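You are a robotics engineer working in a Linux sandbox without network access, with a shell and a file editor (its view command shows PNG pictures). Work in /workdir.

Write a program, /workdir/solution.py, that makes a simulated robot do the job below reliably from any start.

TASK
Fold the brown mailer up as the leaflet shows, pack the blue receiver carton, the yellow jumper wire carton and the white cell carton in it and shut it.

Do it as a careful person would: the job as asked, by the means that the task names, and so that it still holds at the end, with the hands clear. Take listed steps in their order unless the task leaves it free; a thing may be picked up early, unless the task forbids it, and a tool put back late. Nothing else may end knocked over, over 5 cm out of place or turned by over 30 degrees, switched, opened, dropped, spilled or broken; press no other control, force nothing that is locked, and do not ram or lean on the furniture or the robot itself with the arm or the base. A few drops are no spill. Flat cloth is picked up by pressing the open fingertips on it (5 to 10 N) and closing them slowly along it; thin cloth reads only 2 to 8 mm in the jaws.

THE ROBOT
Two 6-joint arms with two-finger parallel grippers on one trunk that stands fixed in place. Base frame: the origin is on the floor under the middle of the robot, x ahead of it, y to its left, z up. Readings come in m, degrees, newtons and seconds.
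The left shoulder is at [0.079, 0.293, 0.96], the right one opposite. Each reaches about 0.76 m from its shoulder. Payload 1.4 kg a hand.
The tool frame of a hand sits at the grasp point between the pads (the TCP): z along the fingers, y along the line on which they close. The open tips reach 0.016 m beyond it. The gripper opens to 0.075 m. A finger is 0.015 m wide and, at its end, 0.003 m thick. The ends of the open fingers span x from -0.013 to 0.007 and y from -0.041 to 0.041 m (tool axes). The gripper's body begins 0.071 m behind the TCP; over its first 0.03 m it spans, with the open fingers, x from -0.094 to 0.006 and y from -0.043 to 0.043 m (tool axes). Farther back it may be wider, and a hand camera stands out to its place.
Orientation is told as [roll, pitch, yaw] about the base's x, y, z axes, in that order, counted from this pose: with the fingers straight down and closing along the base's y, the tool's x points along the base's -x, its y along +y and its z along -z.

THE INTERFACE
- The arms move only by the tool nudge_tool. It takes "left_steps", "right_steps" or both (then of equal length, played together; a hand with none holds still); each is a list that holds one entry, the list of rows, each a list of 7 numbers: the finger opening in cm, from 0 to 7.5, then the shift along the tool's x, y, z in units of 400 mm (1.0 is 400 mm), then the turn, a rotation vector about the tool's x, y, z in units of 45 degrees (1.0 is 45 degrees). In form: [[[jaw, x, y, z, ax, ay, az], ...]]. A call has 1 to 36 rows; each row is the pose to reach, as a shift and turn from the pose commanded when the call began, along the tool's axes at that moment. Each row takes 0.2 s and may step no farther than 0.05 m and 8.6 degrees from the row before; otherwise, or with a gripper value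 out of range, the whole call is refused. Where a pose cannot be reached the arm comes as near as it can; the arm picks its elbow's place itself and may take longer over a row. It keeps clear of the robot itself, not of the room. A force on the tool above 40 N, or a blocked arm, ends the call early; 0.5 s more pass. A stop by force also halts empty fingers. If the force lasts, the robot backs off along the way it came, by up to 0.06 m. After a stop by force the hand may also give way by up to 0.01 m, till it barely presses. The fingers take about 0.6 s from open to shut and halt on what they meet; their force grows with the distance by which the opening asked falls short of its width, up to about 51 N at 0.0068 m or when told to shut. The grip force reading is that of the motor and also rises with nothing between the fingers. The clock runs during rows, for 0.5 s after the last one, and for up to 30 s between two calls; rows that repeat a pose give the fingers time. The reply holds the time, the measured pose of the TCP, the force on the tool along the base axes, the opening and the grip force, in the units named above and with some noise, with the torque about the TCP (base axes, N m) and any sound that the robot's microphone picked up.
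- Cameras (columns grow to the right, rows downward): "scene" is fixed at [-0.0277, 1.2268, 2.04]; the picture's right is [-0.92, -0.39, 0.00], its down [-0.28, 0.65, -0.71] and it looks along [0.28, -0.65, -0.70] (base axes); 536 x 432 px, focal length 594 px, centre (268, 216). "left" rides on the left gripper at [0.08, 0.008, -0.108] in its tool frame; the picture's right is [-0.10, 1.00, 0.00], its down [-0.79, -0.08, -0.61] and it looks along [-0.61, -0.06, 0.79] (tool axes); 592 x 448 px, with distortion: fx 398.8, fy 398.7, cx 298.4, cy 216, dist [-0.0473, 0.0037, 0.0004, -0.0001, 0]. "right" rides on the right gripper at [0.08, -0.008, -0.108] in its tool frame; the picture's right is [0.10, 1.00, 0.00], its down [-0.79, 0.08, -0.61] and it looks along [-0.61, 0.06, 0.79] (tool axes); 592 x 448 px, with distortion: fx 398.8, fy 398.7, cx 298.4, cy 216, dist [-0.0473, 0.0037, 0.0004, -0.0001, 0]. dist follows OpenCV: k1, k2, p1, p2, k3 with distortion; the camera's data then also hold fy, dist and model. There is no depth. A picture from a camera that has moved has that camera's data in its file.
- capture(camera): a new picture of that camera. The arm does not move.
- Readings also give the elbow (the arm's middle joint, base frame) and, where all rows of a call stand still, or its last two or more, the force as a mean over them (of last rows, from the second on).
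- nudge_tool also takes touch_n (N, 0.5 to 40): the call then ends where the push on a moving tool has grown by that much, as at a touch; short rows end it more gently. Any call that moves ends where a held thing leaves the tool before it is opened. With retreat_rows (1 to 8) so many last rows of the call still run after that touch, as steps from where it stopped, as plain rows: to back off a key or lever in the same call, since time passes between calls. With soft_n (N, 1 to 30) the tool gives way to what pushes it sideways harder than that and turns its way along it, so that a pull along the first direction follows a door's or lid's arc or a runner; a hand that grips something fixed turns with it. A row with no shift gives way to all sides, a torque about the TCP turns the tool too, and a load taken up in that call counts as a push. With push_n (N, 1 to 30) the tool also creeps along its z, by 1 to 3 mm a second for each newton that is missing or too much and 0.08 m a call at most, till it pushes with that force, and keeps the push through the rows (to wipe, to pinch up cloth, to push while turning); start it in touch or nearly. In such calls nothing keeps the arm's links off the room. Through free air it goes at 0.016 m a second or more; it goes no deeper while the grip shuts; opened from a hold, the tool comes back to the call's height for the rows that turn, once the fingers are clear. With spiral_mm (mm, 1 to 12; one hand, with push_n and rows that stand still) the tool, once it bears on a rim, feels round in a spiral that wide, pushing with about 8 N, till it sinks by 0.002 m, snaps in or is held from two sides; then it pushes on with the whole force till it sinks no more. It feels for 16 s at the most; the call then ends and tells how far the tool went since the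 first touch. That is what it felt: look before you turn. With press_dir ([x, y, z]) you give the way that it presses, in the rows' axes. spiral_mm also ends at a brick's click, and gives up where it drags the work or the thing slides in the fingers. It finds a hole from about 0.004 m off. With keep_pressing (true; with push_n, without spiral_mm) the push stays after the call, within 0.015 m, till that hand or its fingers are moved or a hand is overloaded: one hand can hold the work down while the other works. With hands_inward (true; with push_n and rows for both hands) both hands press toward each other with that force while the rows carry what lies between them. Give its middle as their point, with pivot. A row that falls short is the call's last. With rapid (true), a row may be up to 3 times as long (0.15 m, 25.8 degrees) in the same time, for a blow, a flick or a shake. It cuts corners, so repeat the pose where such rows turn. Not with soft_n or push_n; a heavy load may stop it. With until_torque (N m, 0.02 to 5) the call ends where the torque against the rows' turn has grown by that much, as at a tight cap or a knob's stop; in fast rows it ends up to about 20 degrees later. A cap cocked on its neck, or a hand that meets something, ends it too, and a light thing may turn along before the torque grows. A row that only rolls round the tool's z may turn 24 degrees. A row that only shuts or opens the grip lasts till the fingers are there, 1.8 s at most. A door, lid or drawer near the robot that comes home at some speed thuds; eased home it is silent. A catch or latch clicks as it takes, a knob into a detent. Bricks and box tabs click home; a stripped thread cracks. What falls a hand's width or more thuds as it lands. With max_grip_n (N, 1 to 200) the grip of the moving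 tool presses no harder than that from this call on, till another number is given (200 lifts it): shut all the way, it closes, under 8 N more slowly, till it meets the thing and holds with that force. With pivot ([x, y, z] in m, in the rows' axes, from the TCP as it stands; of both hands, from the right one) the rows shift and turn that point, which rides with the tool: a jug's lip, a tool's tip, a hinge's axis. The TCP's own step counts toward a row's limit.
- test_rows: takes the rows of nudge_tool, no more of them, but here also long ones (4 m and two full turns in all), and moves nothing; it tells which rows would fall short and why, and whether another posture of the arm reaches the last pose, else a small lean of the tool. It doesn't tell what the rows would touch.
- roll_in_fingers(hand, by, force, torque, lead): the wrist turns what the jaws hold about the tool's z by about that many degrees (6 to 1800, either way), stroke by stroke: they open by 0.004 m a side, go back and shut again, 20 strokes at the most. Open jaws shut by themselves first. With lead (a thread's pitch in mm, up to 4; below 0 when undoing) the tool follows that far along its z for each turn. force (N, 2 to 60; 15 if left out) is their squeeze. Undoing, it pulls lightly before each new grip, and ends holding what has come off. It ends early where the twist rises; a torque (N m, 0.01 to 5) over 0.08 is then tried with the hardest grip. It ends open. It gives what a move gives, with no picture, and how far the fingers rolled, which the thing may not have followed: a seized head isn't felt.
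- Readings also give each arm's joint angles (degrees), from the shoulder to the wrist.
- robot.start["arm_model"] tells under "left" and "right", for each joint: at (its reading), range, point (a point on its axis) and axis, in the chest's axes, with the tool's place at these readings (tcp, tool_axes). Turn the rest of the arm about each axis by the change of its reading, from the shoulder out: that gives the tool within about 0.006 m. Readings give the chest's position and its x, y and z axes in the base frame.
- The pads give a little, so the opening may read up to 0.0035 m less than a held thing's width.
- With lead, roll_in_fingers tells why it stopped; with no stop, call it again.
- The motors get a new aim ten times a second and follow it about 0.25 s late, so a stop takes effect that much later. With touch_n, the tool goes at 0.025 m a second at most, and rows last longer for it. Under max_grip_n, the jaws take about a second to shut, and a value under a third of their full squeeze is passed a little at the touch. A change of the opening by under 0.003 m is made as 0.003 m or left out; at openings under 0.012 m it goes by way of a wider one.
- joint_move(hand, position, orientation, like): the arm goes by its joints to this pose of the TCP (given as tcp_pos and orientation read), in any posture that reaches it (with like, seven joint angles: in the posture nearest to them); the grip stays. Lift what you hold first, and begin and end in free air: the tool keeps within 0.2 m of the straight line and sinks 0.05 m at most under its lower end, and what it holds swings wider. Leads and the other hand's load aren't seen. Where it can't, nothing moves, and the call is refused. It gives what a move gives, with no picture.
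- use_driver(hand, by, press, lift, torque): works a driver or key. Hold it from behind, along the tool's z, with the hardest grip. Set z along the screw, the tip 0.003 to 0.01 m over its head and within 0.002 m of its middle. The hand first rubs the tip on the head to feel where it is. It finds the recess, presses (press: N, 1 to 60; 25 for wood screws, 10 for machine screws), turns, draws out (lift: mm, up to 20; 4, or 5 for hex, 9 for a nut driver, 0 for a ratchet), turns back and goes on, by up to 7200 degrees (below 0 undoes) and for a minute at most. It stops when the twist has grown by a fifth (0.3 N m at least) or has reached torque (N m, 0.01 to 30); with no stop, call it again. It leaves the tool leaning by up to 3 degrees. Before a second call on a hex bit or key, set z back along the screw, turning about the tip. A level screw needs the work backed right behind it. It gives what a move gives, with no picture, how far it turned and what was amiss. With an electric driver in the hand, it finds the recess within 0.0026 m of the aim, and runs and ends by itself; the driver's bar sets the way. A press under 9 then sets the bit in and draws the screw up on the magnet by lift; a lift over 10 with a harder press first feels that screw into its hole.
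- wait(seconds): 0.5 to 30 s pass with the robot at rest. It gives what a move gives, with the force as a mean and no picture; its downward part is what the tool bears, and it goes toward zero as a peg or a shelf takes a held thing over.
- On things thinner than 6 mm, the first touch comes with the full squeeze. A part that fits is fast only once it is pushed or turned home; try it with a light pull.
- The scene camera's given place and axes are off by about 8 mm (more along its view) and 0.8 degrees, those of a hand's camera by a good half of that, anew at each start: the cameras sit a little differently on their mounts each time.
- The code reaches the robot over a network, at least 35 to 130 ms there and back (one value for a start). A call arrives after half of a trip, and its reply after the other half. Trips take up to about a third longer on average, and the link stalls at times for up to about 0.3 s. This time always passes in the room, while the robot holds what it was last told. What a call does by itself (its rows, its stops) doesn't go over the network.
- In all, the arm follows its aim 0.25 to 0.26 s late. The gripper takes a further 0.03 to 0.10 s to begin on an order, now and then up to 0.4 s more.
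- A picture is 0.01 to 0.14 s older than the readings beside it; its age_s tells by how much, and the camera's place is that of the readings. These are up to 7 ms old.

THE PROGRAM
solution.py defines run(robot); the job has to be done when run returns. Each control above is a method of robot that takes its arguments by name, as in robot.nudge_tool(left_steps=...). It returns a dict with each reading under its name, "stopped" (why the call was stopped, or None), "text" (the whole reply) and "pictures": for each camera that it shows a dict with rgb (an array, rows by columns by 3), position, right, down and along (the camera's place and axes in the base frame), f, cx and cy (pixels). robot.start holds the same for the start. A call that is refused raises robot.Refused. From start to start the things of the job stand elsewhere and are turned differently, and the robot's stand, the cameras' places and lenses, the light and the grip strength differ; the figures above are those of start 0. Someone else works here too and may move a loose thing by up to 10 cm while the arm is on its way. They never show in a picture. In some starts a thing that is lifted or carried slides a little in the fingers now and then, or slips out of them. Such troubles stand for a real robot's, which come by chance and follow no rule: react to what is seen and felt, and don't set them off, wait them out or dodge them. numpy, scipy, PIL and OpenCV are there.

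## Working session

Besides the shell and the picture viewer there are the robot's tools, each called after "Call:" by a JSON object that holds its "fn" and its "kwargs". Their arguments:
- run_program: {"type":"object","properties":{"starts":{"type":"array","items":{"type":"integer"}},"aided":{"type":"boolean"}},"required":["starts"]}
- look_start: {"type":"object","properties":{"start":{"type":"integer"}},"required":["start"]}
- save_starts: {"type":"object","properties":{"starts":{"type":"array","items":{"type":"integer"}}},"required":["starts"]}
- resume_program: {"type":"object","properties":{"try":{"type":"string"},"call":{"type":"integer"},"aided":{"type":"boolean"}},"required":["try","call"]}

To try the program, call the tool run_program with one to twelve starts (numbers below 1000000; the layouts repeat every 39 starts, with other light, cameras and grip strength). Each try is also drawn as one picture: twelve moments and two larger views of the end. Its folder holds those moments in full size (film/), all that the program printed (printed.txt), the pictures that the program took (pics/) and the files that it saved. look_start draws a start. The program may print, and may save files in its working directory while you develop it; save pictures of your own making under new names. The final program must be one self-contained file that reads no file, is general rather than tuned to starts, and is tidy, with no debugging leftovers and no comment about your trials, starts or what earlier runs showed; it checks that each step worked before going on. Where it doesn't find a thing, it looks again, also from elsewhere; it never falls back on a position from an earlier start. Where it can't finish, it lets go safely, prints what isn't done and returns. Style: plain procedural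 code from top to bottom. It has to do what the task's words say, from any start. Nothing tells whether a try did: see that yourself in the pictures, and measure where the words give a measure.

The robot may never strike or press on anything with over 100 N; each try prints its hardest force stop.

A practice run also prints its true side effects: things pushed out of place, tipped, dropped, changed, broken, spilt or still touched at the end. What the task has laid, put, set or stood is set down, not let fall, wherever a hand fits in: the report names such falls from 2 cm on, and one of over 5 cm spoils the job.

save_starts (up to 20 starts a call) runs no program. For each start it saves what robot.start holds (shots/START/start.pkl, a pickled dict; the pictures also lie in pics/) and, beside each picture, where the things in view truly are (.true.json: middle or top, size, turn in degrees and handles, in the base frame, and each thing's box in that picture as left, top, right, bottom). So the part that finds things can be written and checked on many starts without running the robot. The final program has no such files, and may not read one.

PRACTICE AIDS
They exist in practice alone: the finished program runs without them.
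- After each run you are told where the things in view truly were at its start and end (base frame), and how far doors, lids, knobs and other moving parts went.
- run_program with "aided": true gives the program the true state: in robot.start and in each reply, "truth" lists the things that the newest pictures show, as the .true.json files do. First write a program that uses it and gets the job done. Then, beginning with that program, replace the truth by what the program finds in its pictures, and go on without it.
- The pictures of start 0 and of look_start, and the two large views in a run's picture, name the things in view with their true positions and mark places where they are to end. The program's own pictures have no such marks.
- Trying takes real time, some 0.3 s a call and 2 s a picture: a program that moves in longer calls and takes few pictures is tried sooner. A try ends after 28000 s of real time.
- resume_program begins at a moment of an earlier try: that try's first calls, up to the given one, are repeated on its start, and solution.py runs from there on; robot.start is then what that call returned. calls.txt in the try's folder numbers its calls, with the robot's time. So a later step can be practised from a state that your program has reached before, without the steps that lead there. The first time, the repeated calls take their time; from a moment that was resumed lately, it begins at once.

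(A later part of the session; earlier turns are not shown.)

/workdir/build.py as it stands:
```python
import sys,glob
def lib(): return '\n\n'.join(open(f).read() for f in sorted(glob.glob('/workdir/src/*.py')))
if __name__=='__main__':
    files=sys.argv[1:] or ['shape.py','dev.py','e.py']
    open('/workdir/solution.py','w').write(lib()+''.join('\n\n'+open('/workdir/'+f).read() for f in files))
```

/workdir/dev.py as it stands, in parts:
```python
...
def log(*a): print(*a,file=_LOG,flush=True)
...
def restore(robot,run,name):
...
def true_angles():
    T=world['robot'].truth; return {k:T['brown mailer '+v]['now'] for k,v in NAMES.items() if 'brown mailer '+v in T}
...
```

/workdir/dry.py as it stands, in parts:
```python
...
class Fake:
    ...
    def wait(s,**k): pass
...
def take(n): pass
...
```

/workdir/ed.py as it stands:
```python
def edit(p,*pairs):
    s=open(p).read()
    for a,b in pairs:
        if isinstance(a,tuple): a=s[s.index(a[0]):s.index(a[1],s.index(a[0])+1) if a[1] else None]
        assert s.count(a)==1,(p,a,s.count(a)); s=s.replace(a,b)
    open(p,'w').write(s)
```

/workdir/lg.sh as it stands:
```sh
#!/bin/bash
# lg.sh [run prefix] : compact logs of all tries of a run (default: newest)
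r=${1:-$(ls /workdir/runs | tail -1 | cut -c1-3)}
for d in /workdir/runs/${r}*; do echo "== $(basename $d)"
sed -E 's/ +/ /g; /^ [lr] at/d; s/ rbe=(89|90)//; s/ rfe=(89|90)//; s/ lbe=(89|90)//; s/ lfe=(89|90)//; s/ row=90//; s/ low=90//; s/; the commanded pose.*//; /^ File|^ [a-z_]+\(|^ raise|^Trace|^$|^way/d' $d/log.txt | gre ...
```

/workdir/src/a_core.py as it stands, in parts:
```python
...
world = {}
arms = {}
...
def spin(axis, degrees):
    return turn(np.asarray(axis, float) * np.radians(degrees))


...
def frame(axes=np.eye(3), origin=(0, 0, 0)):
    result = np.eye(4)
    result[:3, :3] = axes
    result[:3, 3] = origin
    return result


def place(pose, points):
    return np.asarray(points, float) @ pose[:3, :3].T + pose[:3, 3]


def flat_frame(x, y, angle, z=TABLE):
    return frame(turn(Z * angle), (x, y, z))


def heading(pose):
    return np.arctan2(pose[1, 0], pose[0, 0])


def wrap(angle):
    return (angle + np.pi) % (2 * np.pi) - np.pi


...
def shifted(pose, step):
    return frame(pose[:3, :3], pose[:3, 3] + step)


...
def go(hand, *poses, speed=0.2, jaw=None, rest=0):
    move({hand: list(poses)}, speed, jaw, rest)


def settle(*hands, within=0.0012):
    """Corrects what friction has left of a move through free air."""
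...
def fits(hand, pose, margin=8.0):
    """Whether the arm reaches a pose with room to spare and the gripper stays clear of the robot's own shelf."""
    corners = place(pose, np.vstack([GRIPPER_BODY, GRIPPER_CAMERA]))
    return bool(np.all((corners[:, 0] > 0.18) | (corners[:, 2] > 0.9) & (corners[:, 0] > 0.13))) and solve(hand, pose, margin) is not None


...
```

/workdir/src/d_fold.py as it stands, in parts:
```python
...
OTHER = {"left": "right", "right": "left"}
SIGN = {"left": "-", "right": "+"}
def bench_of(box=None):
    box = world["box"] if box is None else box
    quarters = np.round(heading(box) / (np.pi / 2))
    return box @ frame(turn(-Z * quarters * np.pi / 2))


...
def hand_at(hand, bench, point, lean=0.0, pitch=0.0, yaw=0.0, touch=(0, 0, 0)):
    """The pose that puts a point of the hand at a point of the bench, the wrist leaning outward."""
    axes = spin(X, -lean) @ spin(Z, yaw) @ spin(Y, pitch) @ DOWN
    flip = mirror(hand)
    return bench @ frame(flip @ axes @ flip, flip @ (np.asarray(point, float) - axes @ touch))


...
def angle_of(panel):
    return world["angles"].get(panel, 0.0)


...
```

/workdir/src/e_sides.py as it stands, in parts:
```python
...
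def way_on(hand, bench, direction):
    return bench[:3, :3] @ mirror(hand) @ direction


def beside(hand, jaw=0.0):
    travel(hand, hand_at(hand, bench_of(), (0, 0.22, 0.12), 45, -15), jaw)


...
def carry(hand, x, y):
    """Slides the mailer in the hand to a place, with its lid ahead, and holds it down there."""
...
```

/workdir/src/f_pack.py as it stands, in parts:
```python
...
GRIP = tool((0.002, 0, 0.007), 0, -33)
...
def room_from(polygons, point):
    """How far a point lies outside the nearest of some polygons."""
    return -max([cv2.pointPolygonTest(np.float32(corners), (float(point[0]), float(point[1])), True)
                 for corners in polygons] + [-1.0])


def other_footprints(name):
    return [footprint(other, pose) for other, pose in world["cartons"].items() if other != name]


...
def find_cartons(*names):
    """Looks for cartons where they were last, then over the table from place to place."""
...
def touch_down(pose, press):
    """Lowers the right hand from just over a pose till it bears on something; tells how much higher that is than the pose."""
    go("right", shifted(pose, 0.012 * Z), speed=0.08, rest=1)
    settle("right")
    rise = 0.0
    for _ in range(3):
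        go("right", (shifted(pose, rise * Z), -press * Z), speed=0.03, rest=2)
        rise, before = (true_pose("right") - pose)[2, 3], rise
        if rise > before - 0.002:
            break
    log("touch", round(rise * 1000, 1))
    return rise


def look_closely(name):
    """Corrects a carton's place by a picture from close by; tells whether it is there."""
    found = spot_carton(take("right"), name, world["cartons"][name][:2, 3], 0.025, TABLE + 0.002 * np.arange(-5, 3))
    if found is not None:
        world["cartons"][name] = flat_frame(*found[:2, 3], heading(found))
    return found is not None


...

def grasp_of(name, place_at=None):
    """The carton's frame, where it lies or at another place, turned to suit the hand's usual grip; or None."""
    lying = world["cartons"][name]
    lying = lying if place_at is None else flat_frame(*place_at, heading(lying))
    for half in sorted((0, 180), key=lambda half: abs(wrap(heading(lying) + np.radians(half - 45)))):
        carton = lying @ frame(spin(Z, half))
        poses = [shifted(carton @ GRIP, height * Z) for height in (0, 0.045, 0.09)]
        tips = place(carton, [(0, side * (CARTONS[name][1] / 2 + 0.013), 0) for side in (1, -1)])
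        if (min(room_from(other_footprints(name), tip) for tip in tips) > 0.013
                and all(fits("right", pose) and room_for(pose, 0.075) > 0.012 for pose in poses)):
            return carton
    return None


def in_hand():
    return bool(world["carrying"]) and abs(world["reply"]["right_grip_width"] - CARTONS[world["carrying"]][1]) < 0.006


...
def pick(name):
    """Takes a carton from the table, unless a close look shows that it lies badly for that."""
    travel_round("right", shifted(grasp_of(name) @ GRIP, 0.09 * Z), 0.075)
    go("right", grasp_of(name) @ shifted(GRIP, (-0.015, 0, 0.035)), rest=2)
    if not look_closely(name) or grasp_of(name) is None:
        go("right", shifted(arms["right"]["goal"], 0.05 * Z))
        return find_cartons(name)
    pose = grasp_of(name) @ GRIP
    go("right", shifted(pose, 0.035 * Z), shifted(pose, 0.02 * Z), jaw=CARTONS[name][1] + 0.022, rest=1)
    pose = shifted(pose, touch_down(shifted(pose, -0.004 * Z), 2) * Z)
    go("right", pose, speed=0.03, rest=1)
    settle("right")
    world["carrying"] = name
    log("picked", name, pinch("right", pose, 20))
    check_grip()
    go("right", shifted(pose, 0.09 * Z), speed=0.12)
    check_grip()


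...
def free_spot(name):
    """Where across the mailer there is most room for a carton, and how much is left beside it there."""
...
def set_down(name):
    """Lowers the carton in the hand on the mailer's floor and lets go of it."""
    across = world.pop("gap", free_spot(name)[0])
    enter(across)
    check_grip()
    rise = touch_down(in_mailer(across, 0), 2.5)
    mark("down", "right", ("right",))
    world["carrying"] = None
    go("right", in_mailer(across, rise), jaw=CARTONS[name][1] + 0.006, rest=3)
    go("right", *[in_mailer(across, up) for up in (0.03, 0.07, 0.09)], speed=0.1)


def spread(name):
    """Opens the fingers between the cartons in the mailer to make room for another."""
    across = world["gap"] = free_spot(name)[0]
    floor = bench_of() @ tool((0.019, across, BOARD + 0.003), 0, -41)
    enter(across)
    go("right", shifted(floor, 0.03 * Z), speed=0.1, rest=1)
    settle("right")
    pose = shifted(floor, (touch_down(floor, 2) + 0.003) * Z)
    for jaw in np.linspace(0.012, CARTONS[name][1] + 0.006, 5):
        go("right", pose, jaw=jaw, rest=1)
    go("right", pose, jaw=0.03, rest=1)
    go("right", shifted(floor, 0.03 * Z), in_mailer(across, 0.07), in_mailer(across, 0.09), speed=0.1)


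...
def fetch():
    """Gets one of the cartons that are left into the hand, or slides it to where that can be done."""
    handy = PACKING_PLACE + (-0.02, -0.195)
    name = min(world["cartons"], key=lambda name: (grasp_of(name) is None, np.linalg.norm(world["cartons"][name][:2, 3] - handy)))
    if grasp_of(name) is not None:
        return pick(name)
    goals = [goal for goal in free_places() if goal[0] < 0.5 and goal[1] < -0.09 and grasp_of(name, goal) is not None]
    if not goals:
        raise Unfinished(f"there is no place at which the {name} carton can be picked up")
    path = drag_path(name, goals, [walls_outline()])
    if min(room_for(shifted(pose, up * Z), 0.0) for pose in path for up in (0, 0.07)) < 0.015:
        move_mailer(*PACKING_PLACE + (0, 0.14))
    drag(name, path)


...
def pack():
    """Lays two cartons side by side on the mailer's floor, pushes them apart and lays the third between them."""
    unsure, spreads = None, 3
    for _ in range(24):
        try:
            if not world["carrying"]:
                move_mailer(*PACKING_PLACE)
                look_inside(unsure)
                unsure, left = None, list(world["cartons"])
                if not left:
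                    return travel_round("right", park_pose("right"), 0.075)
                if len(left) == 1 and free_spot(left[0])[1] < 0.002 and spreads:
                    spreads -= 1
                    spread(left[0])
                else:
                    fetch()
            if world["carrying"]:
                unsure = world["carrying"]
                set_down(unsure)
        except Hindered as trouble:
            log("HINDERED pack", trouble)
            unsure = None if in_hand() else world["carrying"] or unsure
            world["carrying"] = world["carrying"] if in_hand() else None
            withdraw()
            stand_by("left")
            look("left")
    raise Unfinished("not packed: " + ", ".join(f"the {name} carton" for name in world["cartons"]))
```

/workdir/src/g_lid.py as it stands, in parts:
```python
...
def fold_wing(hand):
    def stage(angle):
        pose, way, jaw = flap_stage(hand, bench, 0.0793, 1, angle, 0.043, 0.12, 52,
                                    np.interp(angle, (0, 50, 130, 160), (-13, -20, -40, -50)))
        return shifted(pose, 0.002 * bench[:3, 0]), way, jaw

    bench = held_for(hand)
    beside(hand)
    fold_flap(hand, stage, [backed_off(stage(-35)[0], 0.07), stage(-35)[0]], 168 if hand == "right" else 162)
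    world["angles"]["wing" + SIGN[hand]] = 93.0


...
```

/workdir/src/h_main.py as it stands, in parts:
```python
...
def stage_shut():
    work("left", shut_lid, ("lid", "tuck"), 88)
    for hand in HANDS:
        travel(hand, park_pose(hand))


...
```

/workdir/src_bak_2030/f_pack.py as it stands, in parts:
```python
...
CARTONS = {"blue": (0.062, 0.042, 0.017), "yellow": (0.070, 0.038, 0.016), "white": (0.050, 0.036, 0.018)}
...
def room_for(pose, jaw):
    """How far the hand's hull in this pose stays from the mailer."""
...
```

View /workdir/runs/099_start0/film.png

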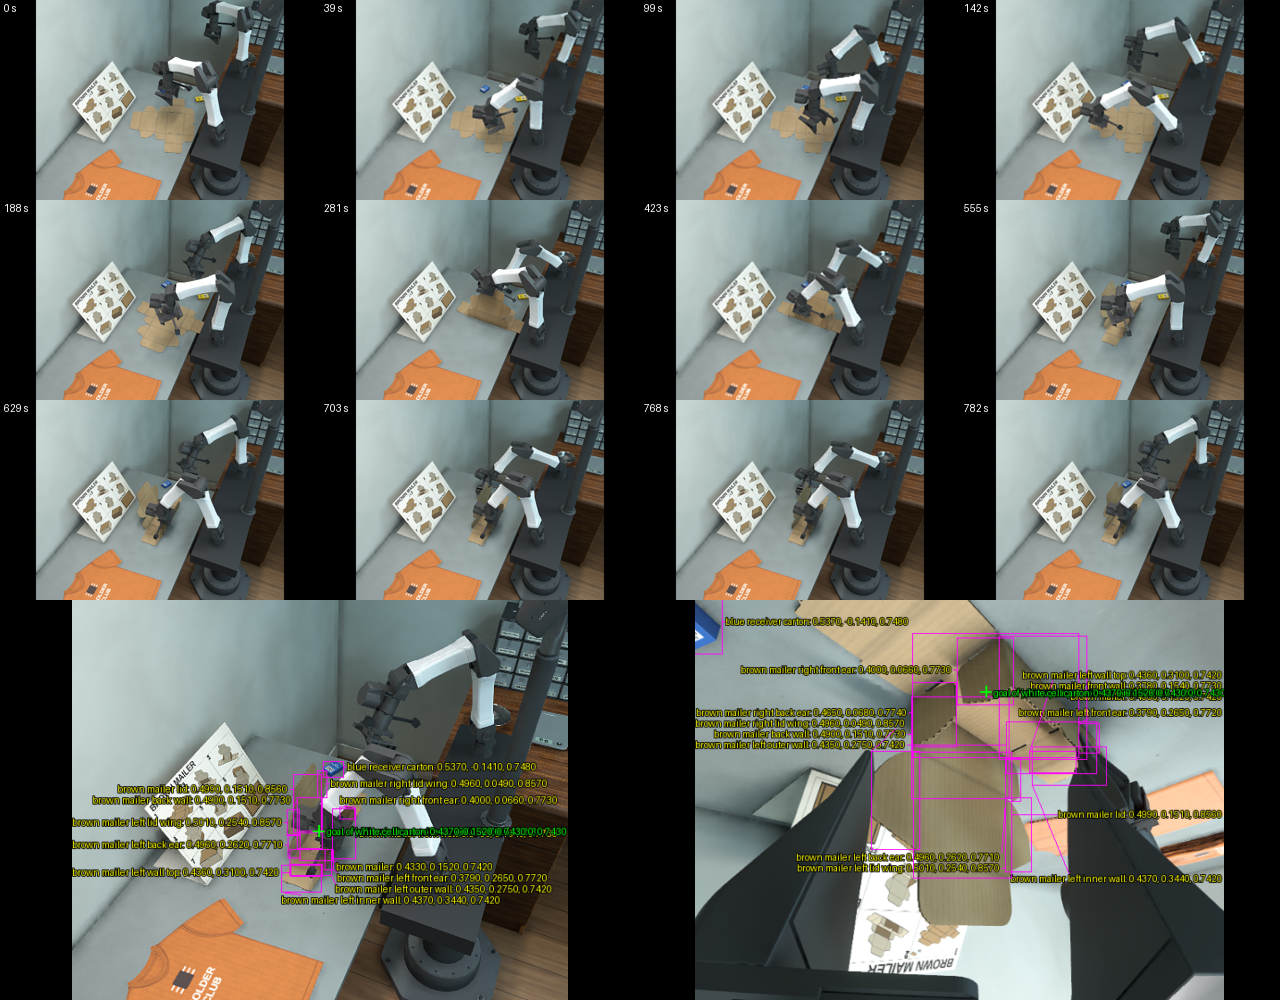

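```bash
cd /workdir && V='^ fit|^ carton|^carton' N=32 ./lg.sh 099_start0; grep -A1 "^    r at" runs/099_start0/log.txt | tail -9 | cut -c1-170
```

```text
== 099_start0
right [ 0.1463 0.0138 0.953 1.6041 1.5033 -6.0215] [0.1073 0.1944 0.3894] [-6.3953 -3.3694 14.2951 12.9764 5.131 -0.1176]
absolute [3.9 3. ] 0.51
CK placed 110
raised bw=107 ld=10 tf=4 | [0.397, 0.131, 0.741] -2.0 t0
over bw=142 lbe=-14 ld=1 rbe=-14 tf=1 | [0.397, 0.131, 0.741] -2.0 t0
look l back=86/87 err [ 1.3 -2.5] -0.6 moved [ 2. -4.]
CK back 153
tipped bw=73 lbe=-11 rbe=-11 tf=1 | [0.397, 0.135, 0.761] -2.0 t20
over bw=72 fw=135 lbe=-11 lfe=-2 rbe=-11 rfe=-2 | [0.398, 0.133, 0.741] -2.0 t0
look r front=81/82 back=71/72 err [-1.7 -0.6] 0.3 moved [-0. 5.]
CK front 189
look l err [ 1.6 -2.2] 0.4 moved [-1. 0.]
look r err [-2. 2.5] 0.3 moved [-0. 6.]
flap bw=66 fw=88 lfe=-1 rbe=162 rfe=-1 | [0.433, 0.156, 0.741] -90.0 t0
look r back ear+=98/98 back=67/67 err [-0.7 0.7] 0.4 moved [ 1. -1.]
flap bw=67 fw=88 lbe=-11 lfe=-1 rbe=98 rfe=149 | [0.435, 0.157, 0.742] -89.0 t0
look r front ear+=89/91 back ear+=98/98 back=67/67 err [-0.5 0.6] 0.6 moved [1. 0.]
CK ears+ 268
upright bw=92 fw=88 lbe=-11 lfe=-1 rbe=98 rfe=91 | [0.395, 0.137, 0.742] -91.0 t0
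look r back=83/84 err [-0.7 1.3] 0.7 moved [ 1. -1.]
AGAIN right_back_wall
upright bw=93 fw=88 lbe=-11 lfe=-1 rbe=98 rfe=91 | [0.395, 0.137, 0.742] -91.0 t0
look r back=83/84 err [-0.6 0.7] 0.7 moved [-4. -1.]
AGAIN right_back_wall
upright bw=93 fw=89 lbe=-11 lfe=-1 rbe=98 rfe=91 | [0.395, 0.139, 0.742] -91.0 t0
look r back=83/84 err [-1. 1.1] 0.9 moved [1. 2.]
AGAIN right_back_wall
 ~~~~~~~~~~~~~~~~~~~~~^^
 ~~~~~~~~~^^^^^^^^^
 ~~~~^^^^^^^^^^^^^^^^^^^^^^^^^^^^^^^^^^^^^^
<run_path>.Unfinished: the mailer's panel 'back' doesn't stay folded
fail bw=84 fw=88 lbe=-11 lfe=-1 rbe=98 rfe=91 | [0.433, 0.152, 0.742] -91.0 t0
--
    r at [ 57.  -71.9  25.6] goal [ 61.5 -71.7  33.9] dq [ 0.8 -2.3  1.1  0.  -0.5  0.6] F [7.7, 1.4, -5.5]
upright bw=92 fw=88 lbe=-11 lfe=-1 rbe=98 rfe=91 | [0.395, 0.137, 0.742] -91.0 t0
--
    r at [ 56.5 -71.3  27.1] goal [ 61.5 -71.7  33.9] dq [ 0.7 -2.2  0.7  0.9 -0.3 -0.1] F [5.5, 1.1, -5.4]
upright bw=93 fw=88 lbe=-11 lfe=-1 rbe=98 rfe=91 | [0.395, 0.137, 0.742] -91.0 t0
--
    r at [ 57.4 -72.6  26.4] goal [ 61.5 -71.7  33.9] dq [ 0.9 -2.3  1.3 -0.1 -0.2  0.6] F [9.4, 0.8, -5.3]
upright bw=93 fw=89 lbe=-11 lfe=-1 rbe=98 rfe=91 | [0.395, 0.139, 0.742] -91.0 t0
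```

```bash
cd /workdir; for d in runs/09[39]_*; do echo $d $(grep -E "^upright|look . back=" $d/log.txt | sed -E 's/upright (bw=[0-9]+).*/\1/; s/look . (back=[0-9\/]+).*/\1/' | tr '\n' ' ') $(grep -oE "back ear.=[0-9/]+ back=[0-9/]+" $d/log.txt | sed -n '1p;3p' | tr '\n' ' '); done
```

```text
runs/093_start12 bw=92 back ear+=96/97 back=67/67 back ear-=91/89 back=89/88
runs/093_start29 bw=93 back ear+=93/98 back=66/69 back ear-=94/91 back=89/88
runs/093_start37 bw=91 back ear+=89/94 back=64/66 back ear-=93/90 back=89/88
runs/093_start5 bw=83 bw=84 bw=93 back ear+=99/98 back=67/67
runs/099_start0 bw=92 bw=93 bw=93 back ear+=98/98 back=67/67
runs/099_start19 bw=92 back ear+=90/90 back=69/67 back ear-=90/88 back=89/88
runs/099_start3 bw=91 back ear+=97/97 back=68/67 back ear-=92/89 back=89/88
runs/099_start5 bw=93 back ear+=98/98 back=68/67 back ear-=92/91 back=89/88
runs/099_start7 bw=93 back ear+=98/98 back=67/67 back ear-=91/90 back=89/88
runs/099_start9 bw=90 back ear+=98/96 back=68/67 back ear-=93/90 back=89/88
```

```bash
cd /workdir && V='^ fit|^ carton' N=22 ./lg.sh 099_start3; V='^ fit' N=26 ./lg.sh 099_start19
```

```text
== 099_start3
look r err [0.2 1.4] 0.3 moved [-4. 5.]
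flap fw=90 liw=89 lwt=90 ld=-4 riw=99 rlwg=160 rwt=80 | [0.434, 0.152, 0.741] -90.0 t0
look r wing+=96/97 lid=-1/-2 err [0.8 1.4] 0.5 moved [ 1. -0.]
look l err [ 1.9 -0.2] 0.8 moved [ 1. -2.]
look l err [ 1.2 -0.2] 0.1 moved [1. 0.]
flap fw=89 liw=89 llwg=154 lwt=90 ld=-4 riw=99 rwt=80 | [0.438, 0.149, 0.741] -90.0 t0
look l wing-=93/92 lid=-0/-1 err [ 1.4 -1.7] -0.4 moved [ 1. -1.]
CK wings 653
look l err [ 1.3 -1.6] -0.3 moved [0. 0.]
look r err [ 2. -0.3] 0.1 moved [0. 1.]
0.0022
tuck bw=89 fw=89 liw=86 llwg=92 lwt=94 ld=3 riw=99 rlwg=97 rwt=80 tf=92 | [0.44, 0.15, 0.742] -89.0 t0
look r tuck=47/47 lid=3/2 err [-0.1 1.2] 0.3 moved [-0. 2.]
CK tuck 686
look l err [ 1.1 -0.3] 0.4 moved [ 1. -1.]
l38 bw=91 fw=90 llwg=92 lwt=93 ld=33 riw=99 rlwg=97 rwt=80 tf=113 | [0.44, 0.15, 0.741] -89.0 t0
l55 bw=91 fw=90 llwg=92 lwt=93 ld=50 riw=99 rlwg=96 rwt=80 tf=118 | [0.44, 0.15, 0.741] -89.0 t0
l59 bw=91 fw=90 llwg=92 lwt=93 ld=55 riw=99 rlwg=96 rwt=80 tf=118 | [0.44, 0.15, 0.741] -89.0 t0
l63 bw=91 fw=90 llwg=92 lwt=93 ld=61 riw=99 rlwg=96 rwt=80 tf=120 | [0.44, 0.15, 0.741] -89.0 t0
pressed fw=90 liw=87 llwg=92 lwt=93 ld=80 riw=99 rlwg=96 rwt=80 tf=98 | [0.44, 0.15, 0.741] -89.0 t0
look l lid=88/87 tuck=101/93 err [ 3.1 -3.3] 0.2 moved [ 3. -2.]
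CK shut 736
== 099_start19
carton blue [0.412 0.102 0.743] err [-2.1 0.2] -0.2
 blue [-5. 31.] -174 0.751 0 est [-5. 30.] 5 age 0
 carton white 0.9
carton white [ 0.411 -0.108 0.736] err [-3.3 -1.5] -0.2
 carton white 0.92
carton white [ 0.41 -0.112 0.74 ] err [-4. -5.3] 0.8
look r err [-0.7 -0.2] 0.3 moved [ 1. -1.]
 carton blue 0.85
carton blue [0.412 0.1 0.743] err [-1.2 -1.7] -0.2
 blue [-5. 31.] -174 0.751 0 est [-5. 30.] 6 age 0
 carton white 0.91
carton white [ 0.411 -0.107 0.736] err [-3.1 -0.9] -0.2
 carton white 0.93
carton white [ 0.41 -0.111 0.74 ] err [-4.2 -5. ] 0.8
look r err [-1.5 0.7] 0.2 moved [-1. 1.]
 carton blue 0.85
carton blue [0.412 0.101 0.743] err [-2. -0.3] -0.2
 blue [-5. 31.] -174 0.751 0 est [-5. 30.] 6 age 0
 carton white 0.92
carton white [ 0.411 -0.108 0.736] err [-3.6 -1.2] -0.2
 carton white 0.92
carton white [ 0.411 -0.111 0.74 ] err [-3.8 -4.8] 0.8
 ~~~~~~~~~~~~~~~~~~~~~^^
 ~~~~^^
<run_path>.Unfinished: not packed: the white carton, the yellow carton
fail bw=90 fw=89 llwg=-1 lwt=92 riw=98 rlwg=-1 rwt=82 | [0.416, 0.068, 0.741] -90.0 t0
```

```bash
cd /workdir && for d in runs/09[39]_*; do echo $d $(tr -s ' ' < $d/log.txt | grep -E "^look . (back|wing.|lid|tuck)=" | sed -E 's/look . //; s/ err.*//; s/ lid=-?[0-9]\/.*//' | tr '\n' ' '); done; for s in 3 5 7 9; do tr -s ' ' < runs/099_start$s/log.txt | grep -E '^ (blue|white|yellow)|^touch|^down' | tail -9 | sed -E 's/ 0.75.*//; s/^down.*//' | tr '\n' '|'; echo; done; V='^ fit|^look|^ carton' N=900 ./lg.sh 099_start5 | grep -B5 -A3 -m1 "! 427"; sed -n 420,428p runs/099_start5/calls.txt | tr '\n' ' '
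```

```text
runs/093_start12 back=87/87 back=87/87 wing+=98/98 wing-=91/92 tuck=47/47 lid=96/92 tuck=83/88
runs/093_start29 back=88/89 back=88/89
runs/093_start37 back=86/87 back=85/87 wing+=93/94 wing-=92/92 tuck=48/47 lid=97/91 tuck=82/88
runs/093_start5 back=86/86 back=82/82 back=83/83 back=86/86
runs/099_start0 back=86/87 back=83/84 back=83/84 back=83/84
runs/099_start19 back=86/87 back=86/85
runs/099_start3 back=86/87 back=86/85 wing+=96/97 wing-=93/92 tuck=47/47 lid=88/87 tuck=101/93
runs/099_start5 back=86/86 back=84/85 wing+=96/97 wing-=90/91 tuck=46/46 lid=95/91 tuck=83/88
runs/099_start7 back=87/87 back=84/85 wing+=96/97 wing-=93/92 tuck=47/47 lid=96/91 tuck=83/88
runs/099_start9 back=87/87 back=85/86 wing+=99/99 wing-=95/94 tuck=49/48 lid=95/92 tuck=83/88
touch 0.7| white [-1. 46.] -1| blue [ 0. -51.] 2|touch -1.2|touch -1.3|| white [-1. 47.] -1| blue [ 0. -52.] 2| yellow [-3. -1.] 0|
touch -0.4| white [ 2. 47.] -1| yellow [ -5. -51.] 178|touch 0.9|touch 2.8|| white [ 3. 48.] -1| yellow [ -5. -52.] 178| blue [-7. -2.] 1|
touch -3.7| blue [-0. 47.] -180| yellow [ 3. -49.] 1|touch -1.6|touch -1.1|| blue [-0. 47.] -180| yellow [ 3. -49.] 1| white [ 1. -1.] -180|
touch -1.2| white [-4. 52.] -180| yellow [ -1. -48.] 179|touch -0.7|touch -0.2|| white [-4. 52.] -180| yellow [ -1. -50.] 179| blue [-4. -1.] 1|
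 ! 390 heard: click, click
eased back=88.2 top+=81.6 inner+=97.6 top-=91.5 inner-=89.0 w [0.0101, 0.075] clicks 4
home back=88.7 top+=81.6 inner+=97.6 top-=91.9 inner-=88.6 w [0.0092, 0.075] clicks 4
CK left 397
carton white [ 0.495 -0.216 0.738] err [ 0.6 -4.4] -1.0
 ! 427 stopped in row 4 (right hand): the force on the tool passed its limit at 40 N (the readings are from after the stop)
HINDERED pack stopped in row 4 (right hand): the force on the tool passed its limit at 40 N (the readings are from after the stop)
carton white [ 0.495 -0.216 0.738] err [ 0.2 -4.6] -1.0
 ! 450 stopped in row 4 (right hand): the force on the tool passed its limit at 40 N (the readings are from after the stop)
420 967.5 s nudge_tool 421 967.6 s capture 422 969.6 s nudge_tool 423 970.6 s nudge_tool 424 971.8 s nudge_tool 425 972.9 s nudge_tool 426 974.1 s nudge_tool 427 975.4 s nudge_tool 428 976.1 s joint_move 
```

```bash
cd /workdir && python3 - <<'E'
from ed import edit
edit('src/f_pack.py',
("go(\"right\", (shifted(pose, rise * Z), -press * Z), speed=0.03, rest=2)","go(\"right\", (shifted(pose, rise * Z), -press * Z), speed=0.01, rest=2)"),
("CARTONS[name][1] + 0.006, 5)","CARTONS[name][1] - 0.001, 4)"),
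("jaw=CARTONS[name][1] + 0.006, rest=3","jaw=CARTONS[name][1] + 0.004, rest=3"),
("    go(\"right\", pose, jaw=0.03, rest=1)\n","    go(\"right\", pose, jaw=0.025, rest=1)\n"),
("free_spot(left[0])[1] < 0.002","free_spot(left[0])[1] < 0.001"),
(("def grasp_of","def in_hand"),'''def grasp_of(name, place_at=None, spare=0.0):
    """The carton's frame, where it lies or at another place, turned to suit the hand's usual grip; or None."""
    lying = world["cartons"][name]
    lying = lying if place_at is None else flat_frame(*place_at, heading(lying))
    for half in sorted((0, 180), key=lambda half: abs(wrap(heading(lying) + np.radians(half - 45)))):
        carton = lying @ frame(spin(Z, half))
        poses = [shifted(carton @ GRIP, (-spare, 0, height)) for height in (0, 0.045, 0.09)]
        tips = place(carton, [(0, side * (CARTONS[name][1] / 2 + 0.013), 0) for side in (1, -1)])
        if (min(room_from(other_footprints(name), tip) for tip in tips) > 0.01 + spare
                and all(fits("right", pose, 6 + 400 * spare) and room_for(pose, 0.075) > 0.01 + spare for pose in poses)):
            return carton
    return None


'''),
('''    if not look_closely(name) or grasp_of(name) is None:
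        go("right", shifted(arms["right"]["goal"], 0.05 * Z))
        return find_cartons(name)
''','''    there = look_closely(name)
    if not there or grasp_of(name) is None:
        go("right", shifted(arms["right"]["goal"], 0.05 * Z))
        return there or find_cartons(name)
'''),
("""(grasp_of(name) is None, np.linalg.norm(world["cartons"][name][:2, 3] - handy)))
    if grasp_of(name) is not None:""","""(grasp_of(name, None, 0.004) is None, np.linalg.norm(world["cartons"][name][:2, 3] - handy)))
    if grasp_of(name, None, 0.004) is not None:"""),
("grasp_of(name, goal) is not None","grasp_of(name, goal, 0.012) is not None"),
)
edit('src/g_lid.py',("168 if hand == \"right\" else 162)","159 if angle_of(\"wing\" + SIGN[hand]) < 60 else 168)"))
edit('src/h_main.py',('("lid", "tuck"), 88)','("lid", "tuck"), 92)'))
E
cat > e.py <<'E'
@guarded
def run(robot):
    restore(robot,'099','ears+'); hand='right'
    def at(ahead, out=0.072):
        return hand_at(hand, bench, (ahead, out, 0.034), 66, 3, 0, (0.0065, 0, 0))
    def bw(t): take('scene'); take('left'); log(t,true_angles()['back'],true_angles()['back ear+'],true_angles()['lid'])
    x, y = world["place"]
    carry(OTHER[hand], x - 0.035, y - 0.015)
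    bench = bench_of()
    beside(hand)
    go(hand, hand_at(hand, bench, (0.02, 0.19, 0.09), 50, -10), at(0.085, 0.16), at(0.085), jaw=0.0, rest=1)
    settle(hand)
    for hold,f in ((0,2),(10,2),(30,2),(30,4)):
        go(hand, at(0.062), (at(0.055), way_on(hand, bench, (-f, 0, 0))), speed=0.03, rest=2); bw('push')
        if hold: world['robot'].wait(seconds=hold); bw('held')
        go(hand, at(0.075), speed=0.03,rest=3); bw('free'); world['robot'].wait(seconds=10); bw('later')
    go(hand, at(0.07), at(0.075, 0.10), speed=0.03)
    go(hand, at(0.075, 0.16), hand_at(hand, bench, (0.02, 0.20, 0.09), 30, -5)); bw('away')
    carry(OTHER[hand], x, y); bw('carried')
E
python3 build.py
```

```text
(no output)
```

Call:
{"fn": "resume_program", "kwargs": {"try": "099_start0", "call": 268, "aided": true}}

```text
start 0: the program ran to its end; ended at 838 s after 62 calls; force stops 0; side effects: spares box front is still touched; picture: runs/100_start0/film.png
truly, at the start (base frame, m): brown mailer middle [0.346, 0.169, 0.741], turned -72.0 degrees; blue receiver carton middle [0.528, -0.089, 0.748], turned 163.0 degrees; brown mailer inside top [0.35, 0.17, 0.743], turned -72.0 degrees; yellow jumper wire carton middle [0.264, -0.093, 0.748], turned -56.0 degrees; white cell carton middle [0.419, -0.162, 0.749], turned 62.0 degrees; brown mailer back wall middle [0.428, 0.195, 0.741], turned to -0.0 degrees (shut 90.0, open 0.0); brown mailer front wall middle [0.265, 0.143, 0.741], turned to 0.0 degrees (shut 90.0, open 0.0); brown mailer left outer wall middle [0.309, 0.286, 0.741], turned to -0.0 degrees (shut 90.0, open 0.0); brown mailer left back ear middle [0.392, 0.301, 0.741], turned to 0.0 degrees (shut 90.0, open 0.0); brown mailer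 right outer wall middle [0.383, 0.052, 0.741], turned to -0.0 degrees (shut 90.0, open 0.0); brown mailer right back ear middle [0.46, 0.089, 0.741], turned to 0.0 degrees (shut 90.0, open 0.0); brown mailer left front ear middle [0.232, 0.25, 0.741], turned to -0.0 degrees (shut 90.0, open 0.0); brown mailer right front ear middle [0.3, 0.038, 0.741], turned to -0.0 degrees (shut 90.0, open 0.0); brown mailer left wall top middle [0.298, 0.319, 0.741], turned to 0.0 degrees (shut 90.0, open 0.0); brown mailer lid middle [0.508, 0.221, 0.741], turned to -0.0 degrees (shut 90.0, open 0.0); brown mailer right wall top middle [0.394, 0.019, 0.741], turned to 0.0 degrees (shut 90.0, open 0.0)
truly, at the end (base frame, m): brown mailer middle [0.429, 0.149, 0.742], turned -92.0 degrees; blue receiver carton middle [0.537, -0.141, 0.748], turned 157.0 degrees; brown mailer inside top [0.433, 0.148, 0.743], turned -92.0 degrees; yellow jumper wire carton middle [0.257, -0.121, 0.748], turned -56.0 degrees; white cell carton middle [0.419, -0.162, 0.749], turned 62.0 degrees; brown mailer left front ear middle [0.378, 0.262, 0.772], turned to -0.8 degrees (shut 90.0, open 0.0); brown mailer front wall middle [0.374, 0.15, 0.773], turned to 87.9 degrees (shut 90.0, open 0.0); brown mailer left outer wall middle [0.434, 0.271, 0.742], turned to 0.2 degrees (shut 90.0, open 0.0); brown mailer right inner wall middle [0.423, -0.043, 0.742], turned to -0.1 degrees (shut 90.0, open 0.0); brown mailer left wall top middle [0.435, 0.306, 0.742], turned to -0.1 degrees (shut 90.0, open 0.0); brown mailer right wall top middle [0.424, -0.009, 0.742], turned to 0.0 degrees (shut 90.0, open 0.0); brown mailer left back ear middle [0.495, 0.257, 0.771], turned to -10.8 degrees (shut 90.0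, open 0.0); brown mailer right lid wing middle [0.493, 0.044, 0.856], turned to -1.2 degrees (shut 90.0, open 0.0); brown mailer back wall middle [0.487, 0.147, 0.773], turned to 83.8 degrees (shut 90.0, open 0.0); brown mailer left inner wall middle [0.436, 0.34, 0.742], turned to -0.1 degrees (shut 90.0, open 0.0); brown mailer right outer wall middle [0.425, 0.026, 0.742], turned to 0.4 degrees (shut 90.0, open 0.0)
truly, parts that move: brown mailer back wall turns from 90 (shut) to 0 (open) degrees: -0 at the start, -0 to 146.4 on the way, 83.8 at the end; brown mailer front wall turns from 90 (shut) to 0 (open) degrees: 0 at the start, 0 to 137.6 on the way, 87.9 at the end; brown mailer left outer wall turns from 90 (shut) to 0 (open) degrees: -0 at the start, -0 to 1 on the way, 0.2 at the end; brown mailer left back ear turns from 90 (shut) to 0 (open) degrees: 0 at the start, -27.9 to 0.1 on the way, -10.8 at the end; brown mailer right outer wall turns from 90 (shut) to 0 (open) degrees: -0 at the start, -0 to 0.8 on the way, 0.4 at the end; brown mailer right back ear turns from 90 (shut) to 0 (open) degrees: 0 at the start, -27.9 to 163.9 on the way, 98.1 at the end; brown mailer left front ear turns from 90 (shut) to 0 (open) degrees: -0 at the start, -5.5 to 0.1 on the way, -0.8 at the end; brown mailer right front ear turns from 90 (shut) to 0 (open) degrees: -0 at the start, -5.5 to 152.5 on the way, 91.1 at the end
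```

```bash
cd /workdir && ./lg.sh | tr '\n' '|'
```

```text
== 100_start0|restored 268 0.6|push 92.6 98.2 -0.5|free 86.9 98.2 -0.5|later 86.9 98.2 -0.5|push 92.6 98.2 -0.4|held 92.6 98.2 -0.4|free 86.9 98.2 -0.4|later 86.9 98.2 -0.4|push 92.6 98.2 -0.4|held 92.6 98.2 -0.4|free 86.9 98.2 -0.4|later 86.9 98.2 -0.4|push 92.6 98.2 -0.3|held 92.6 98.1 -0.3|free 86.9 98.1 -0.3|later 86.9 98.1 -0.3|away 86.9 98.1 -0.3|carried 83.8 98.1 -0.3|
```

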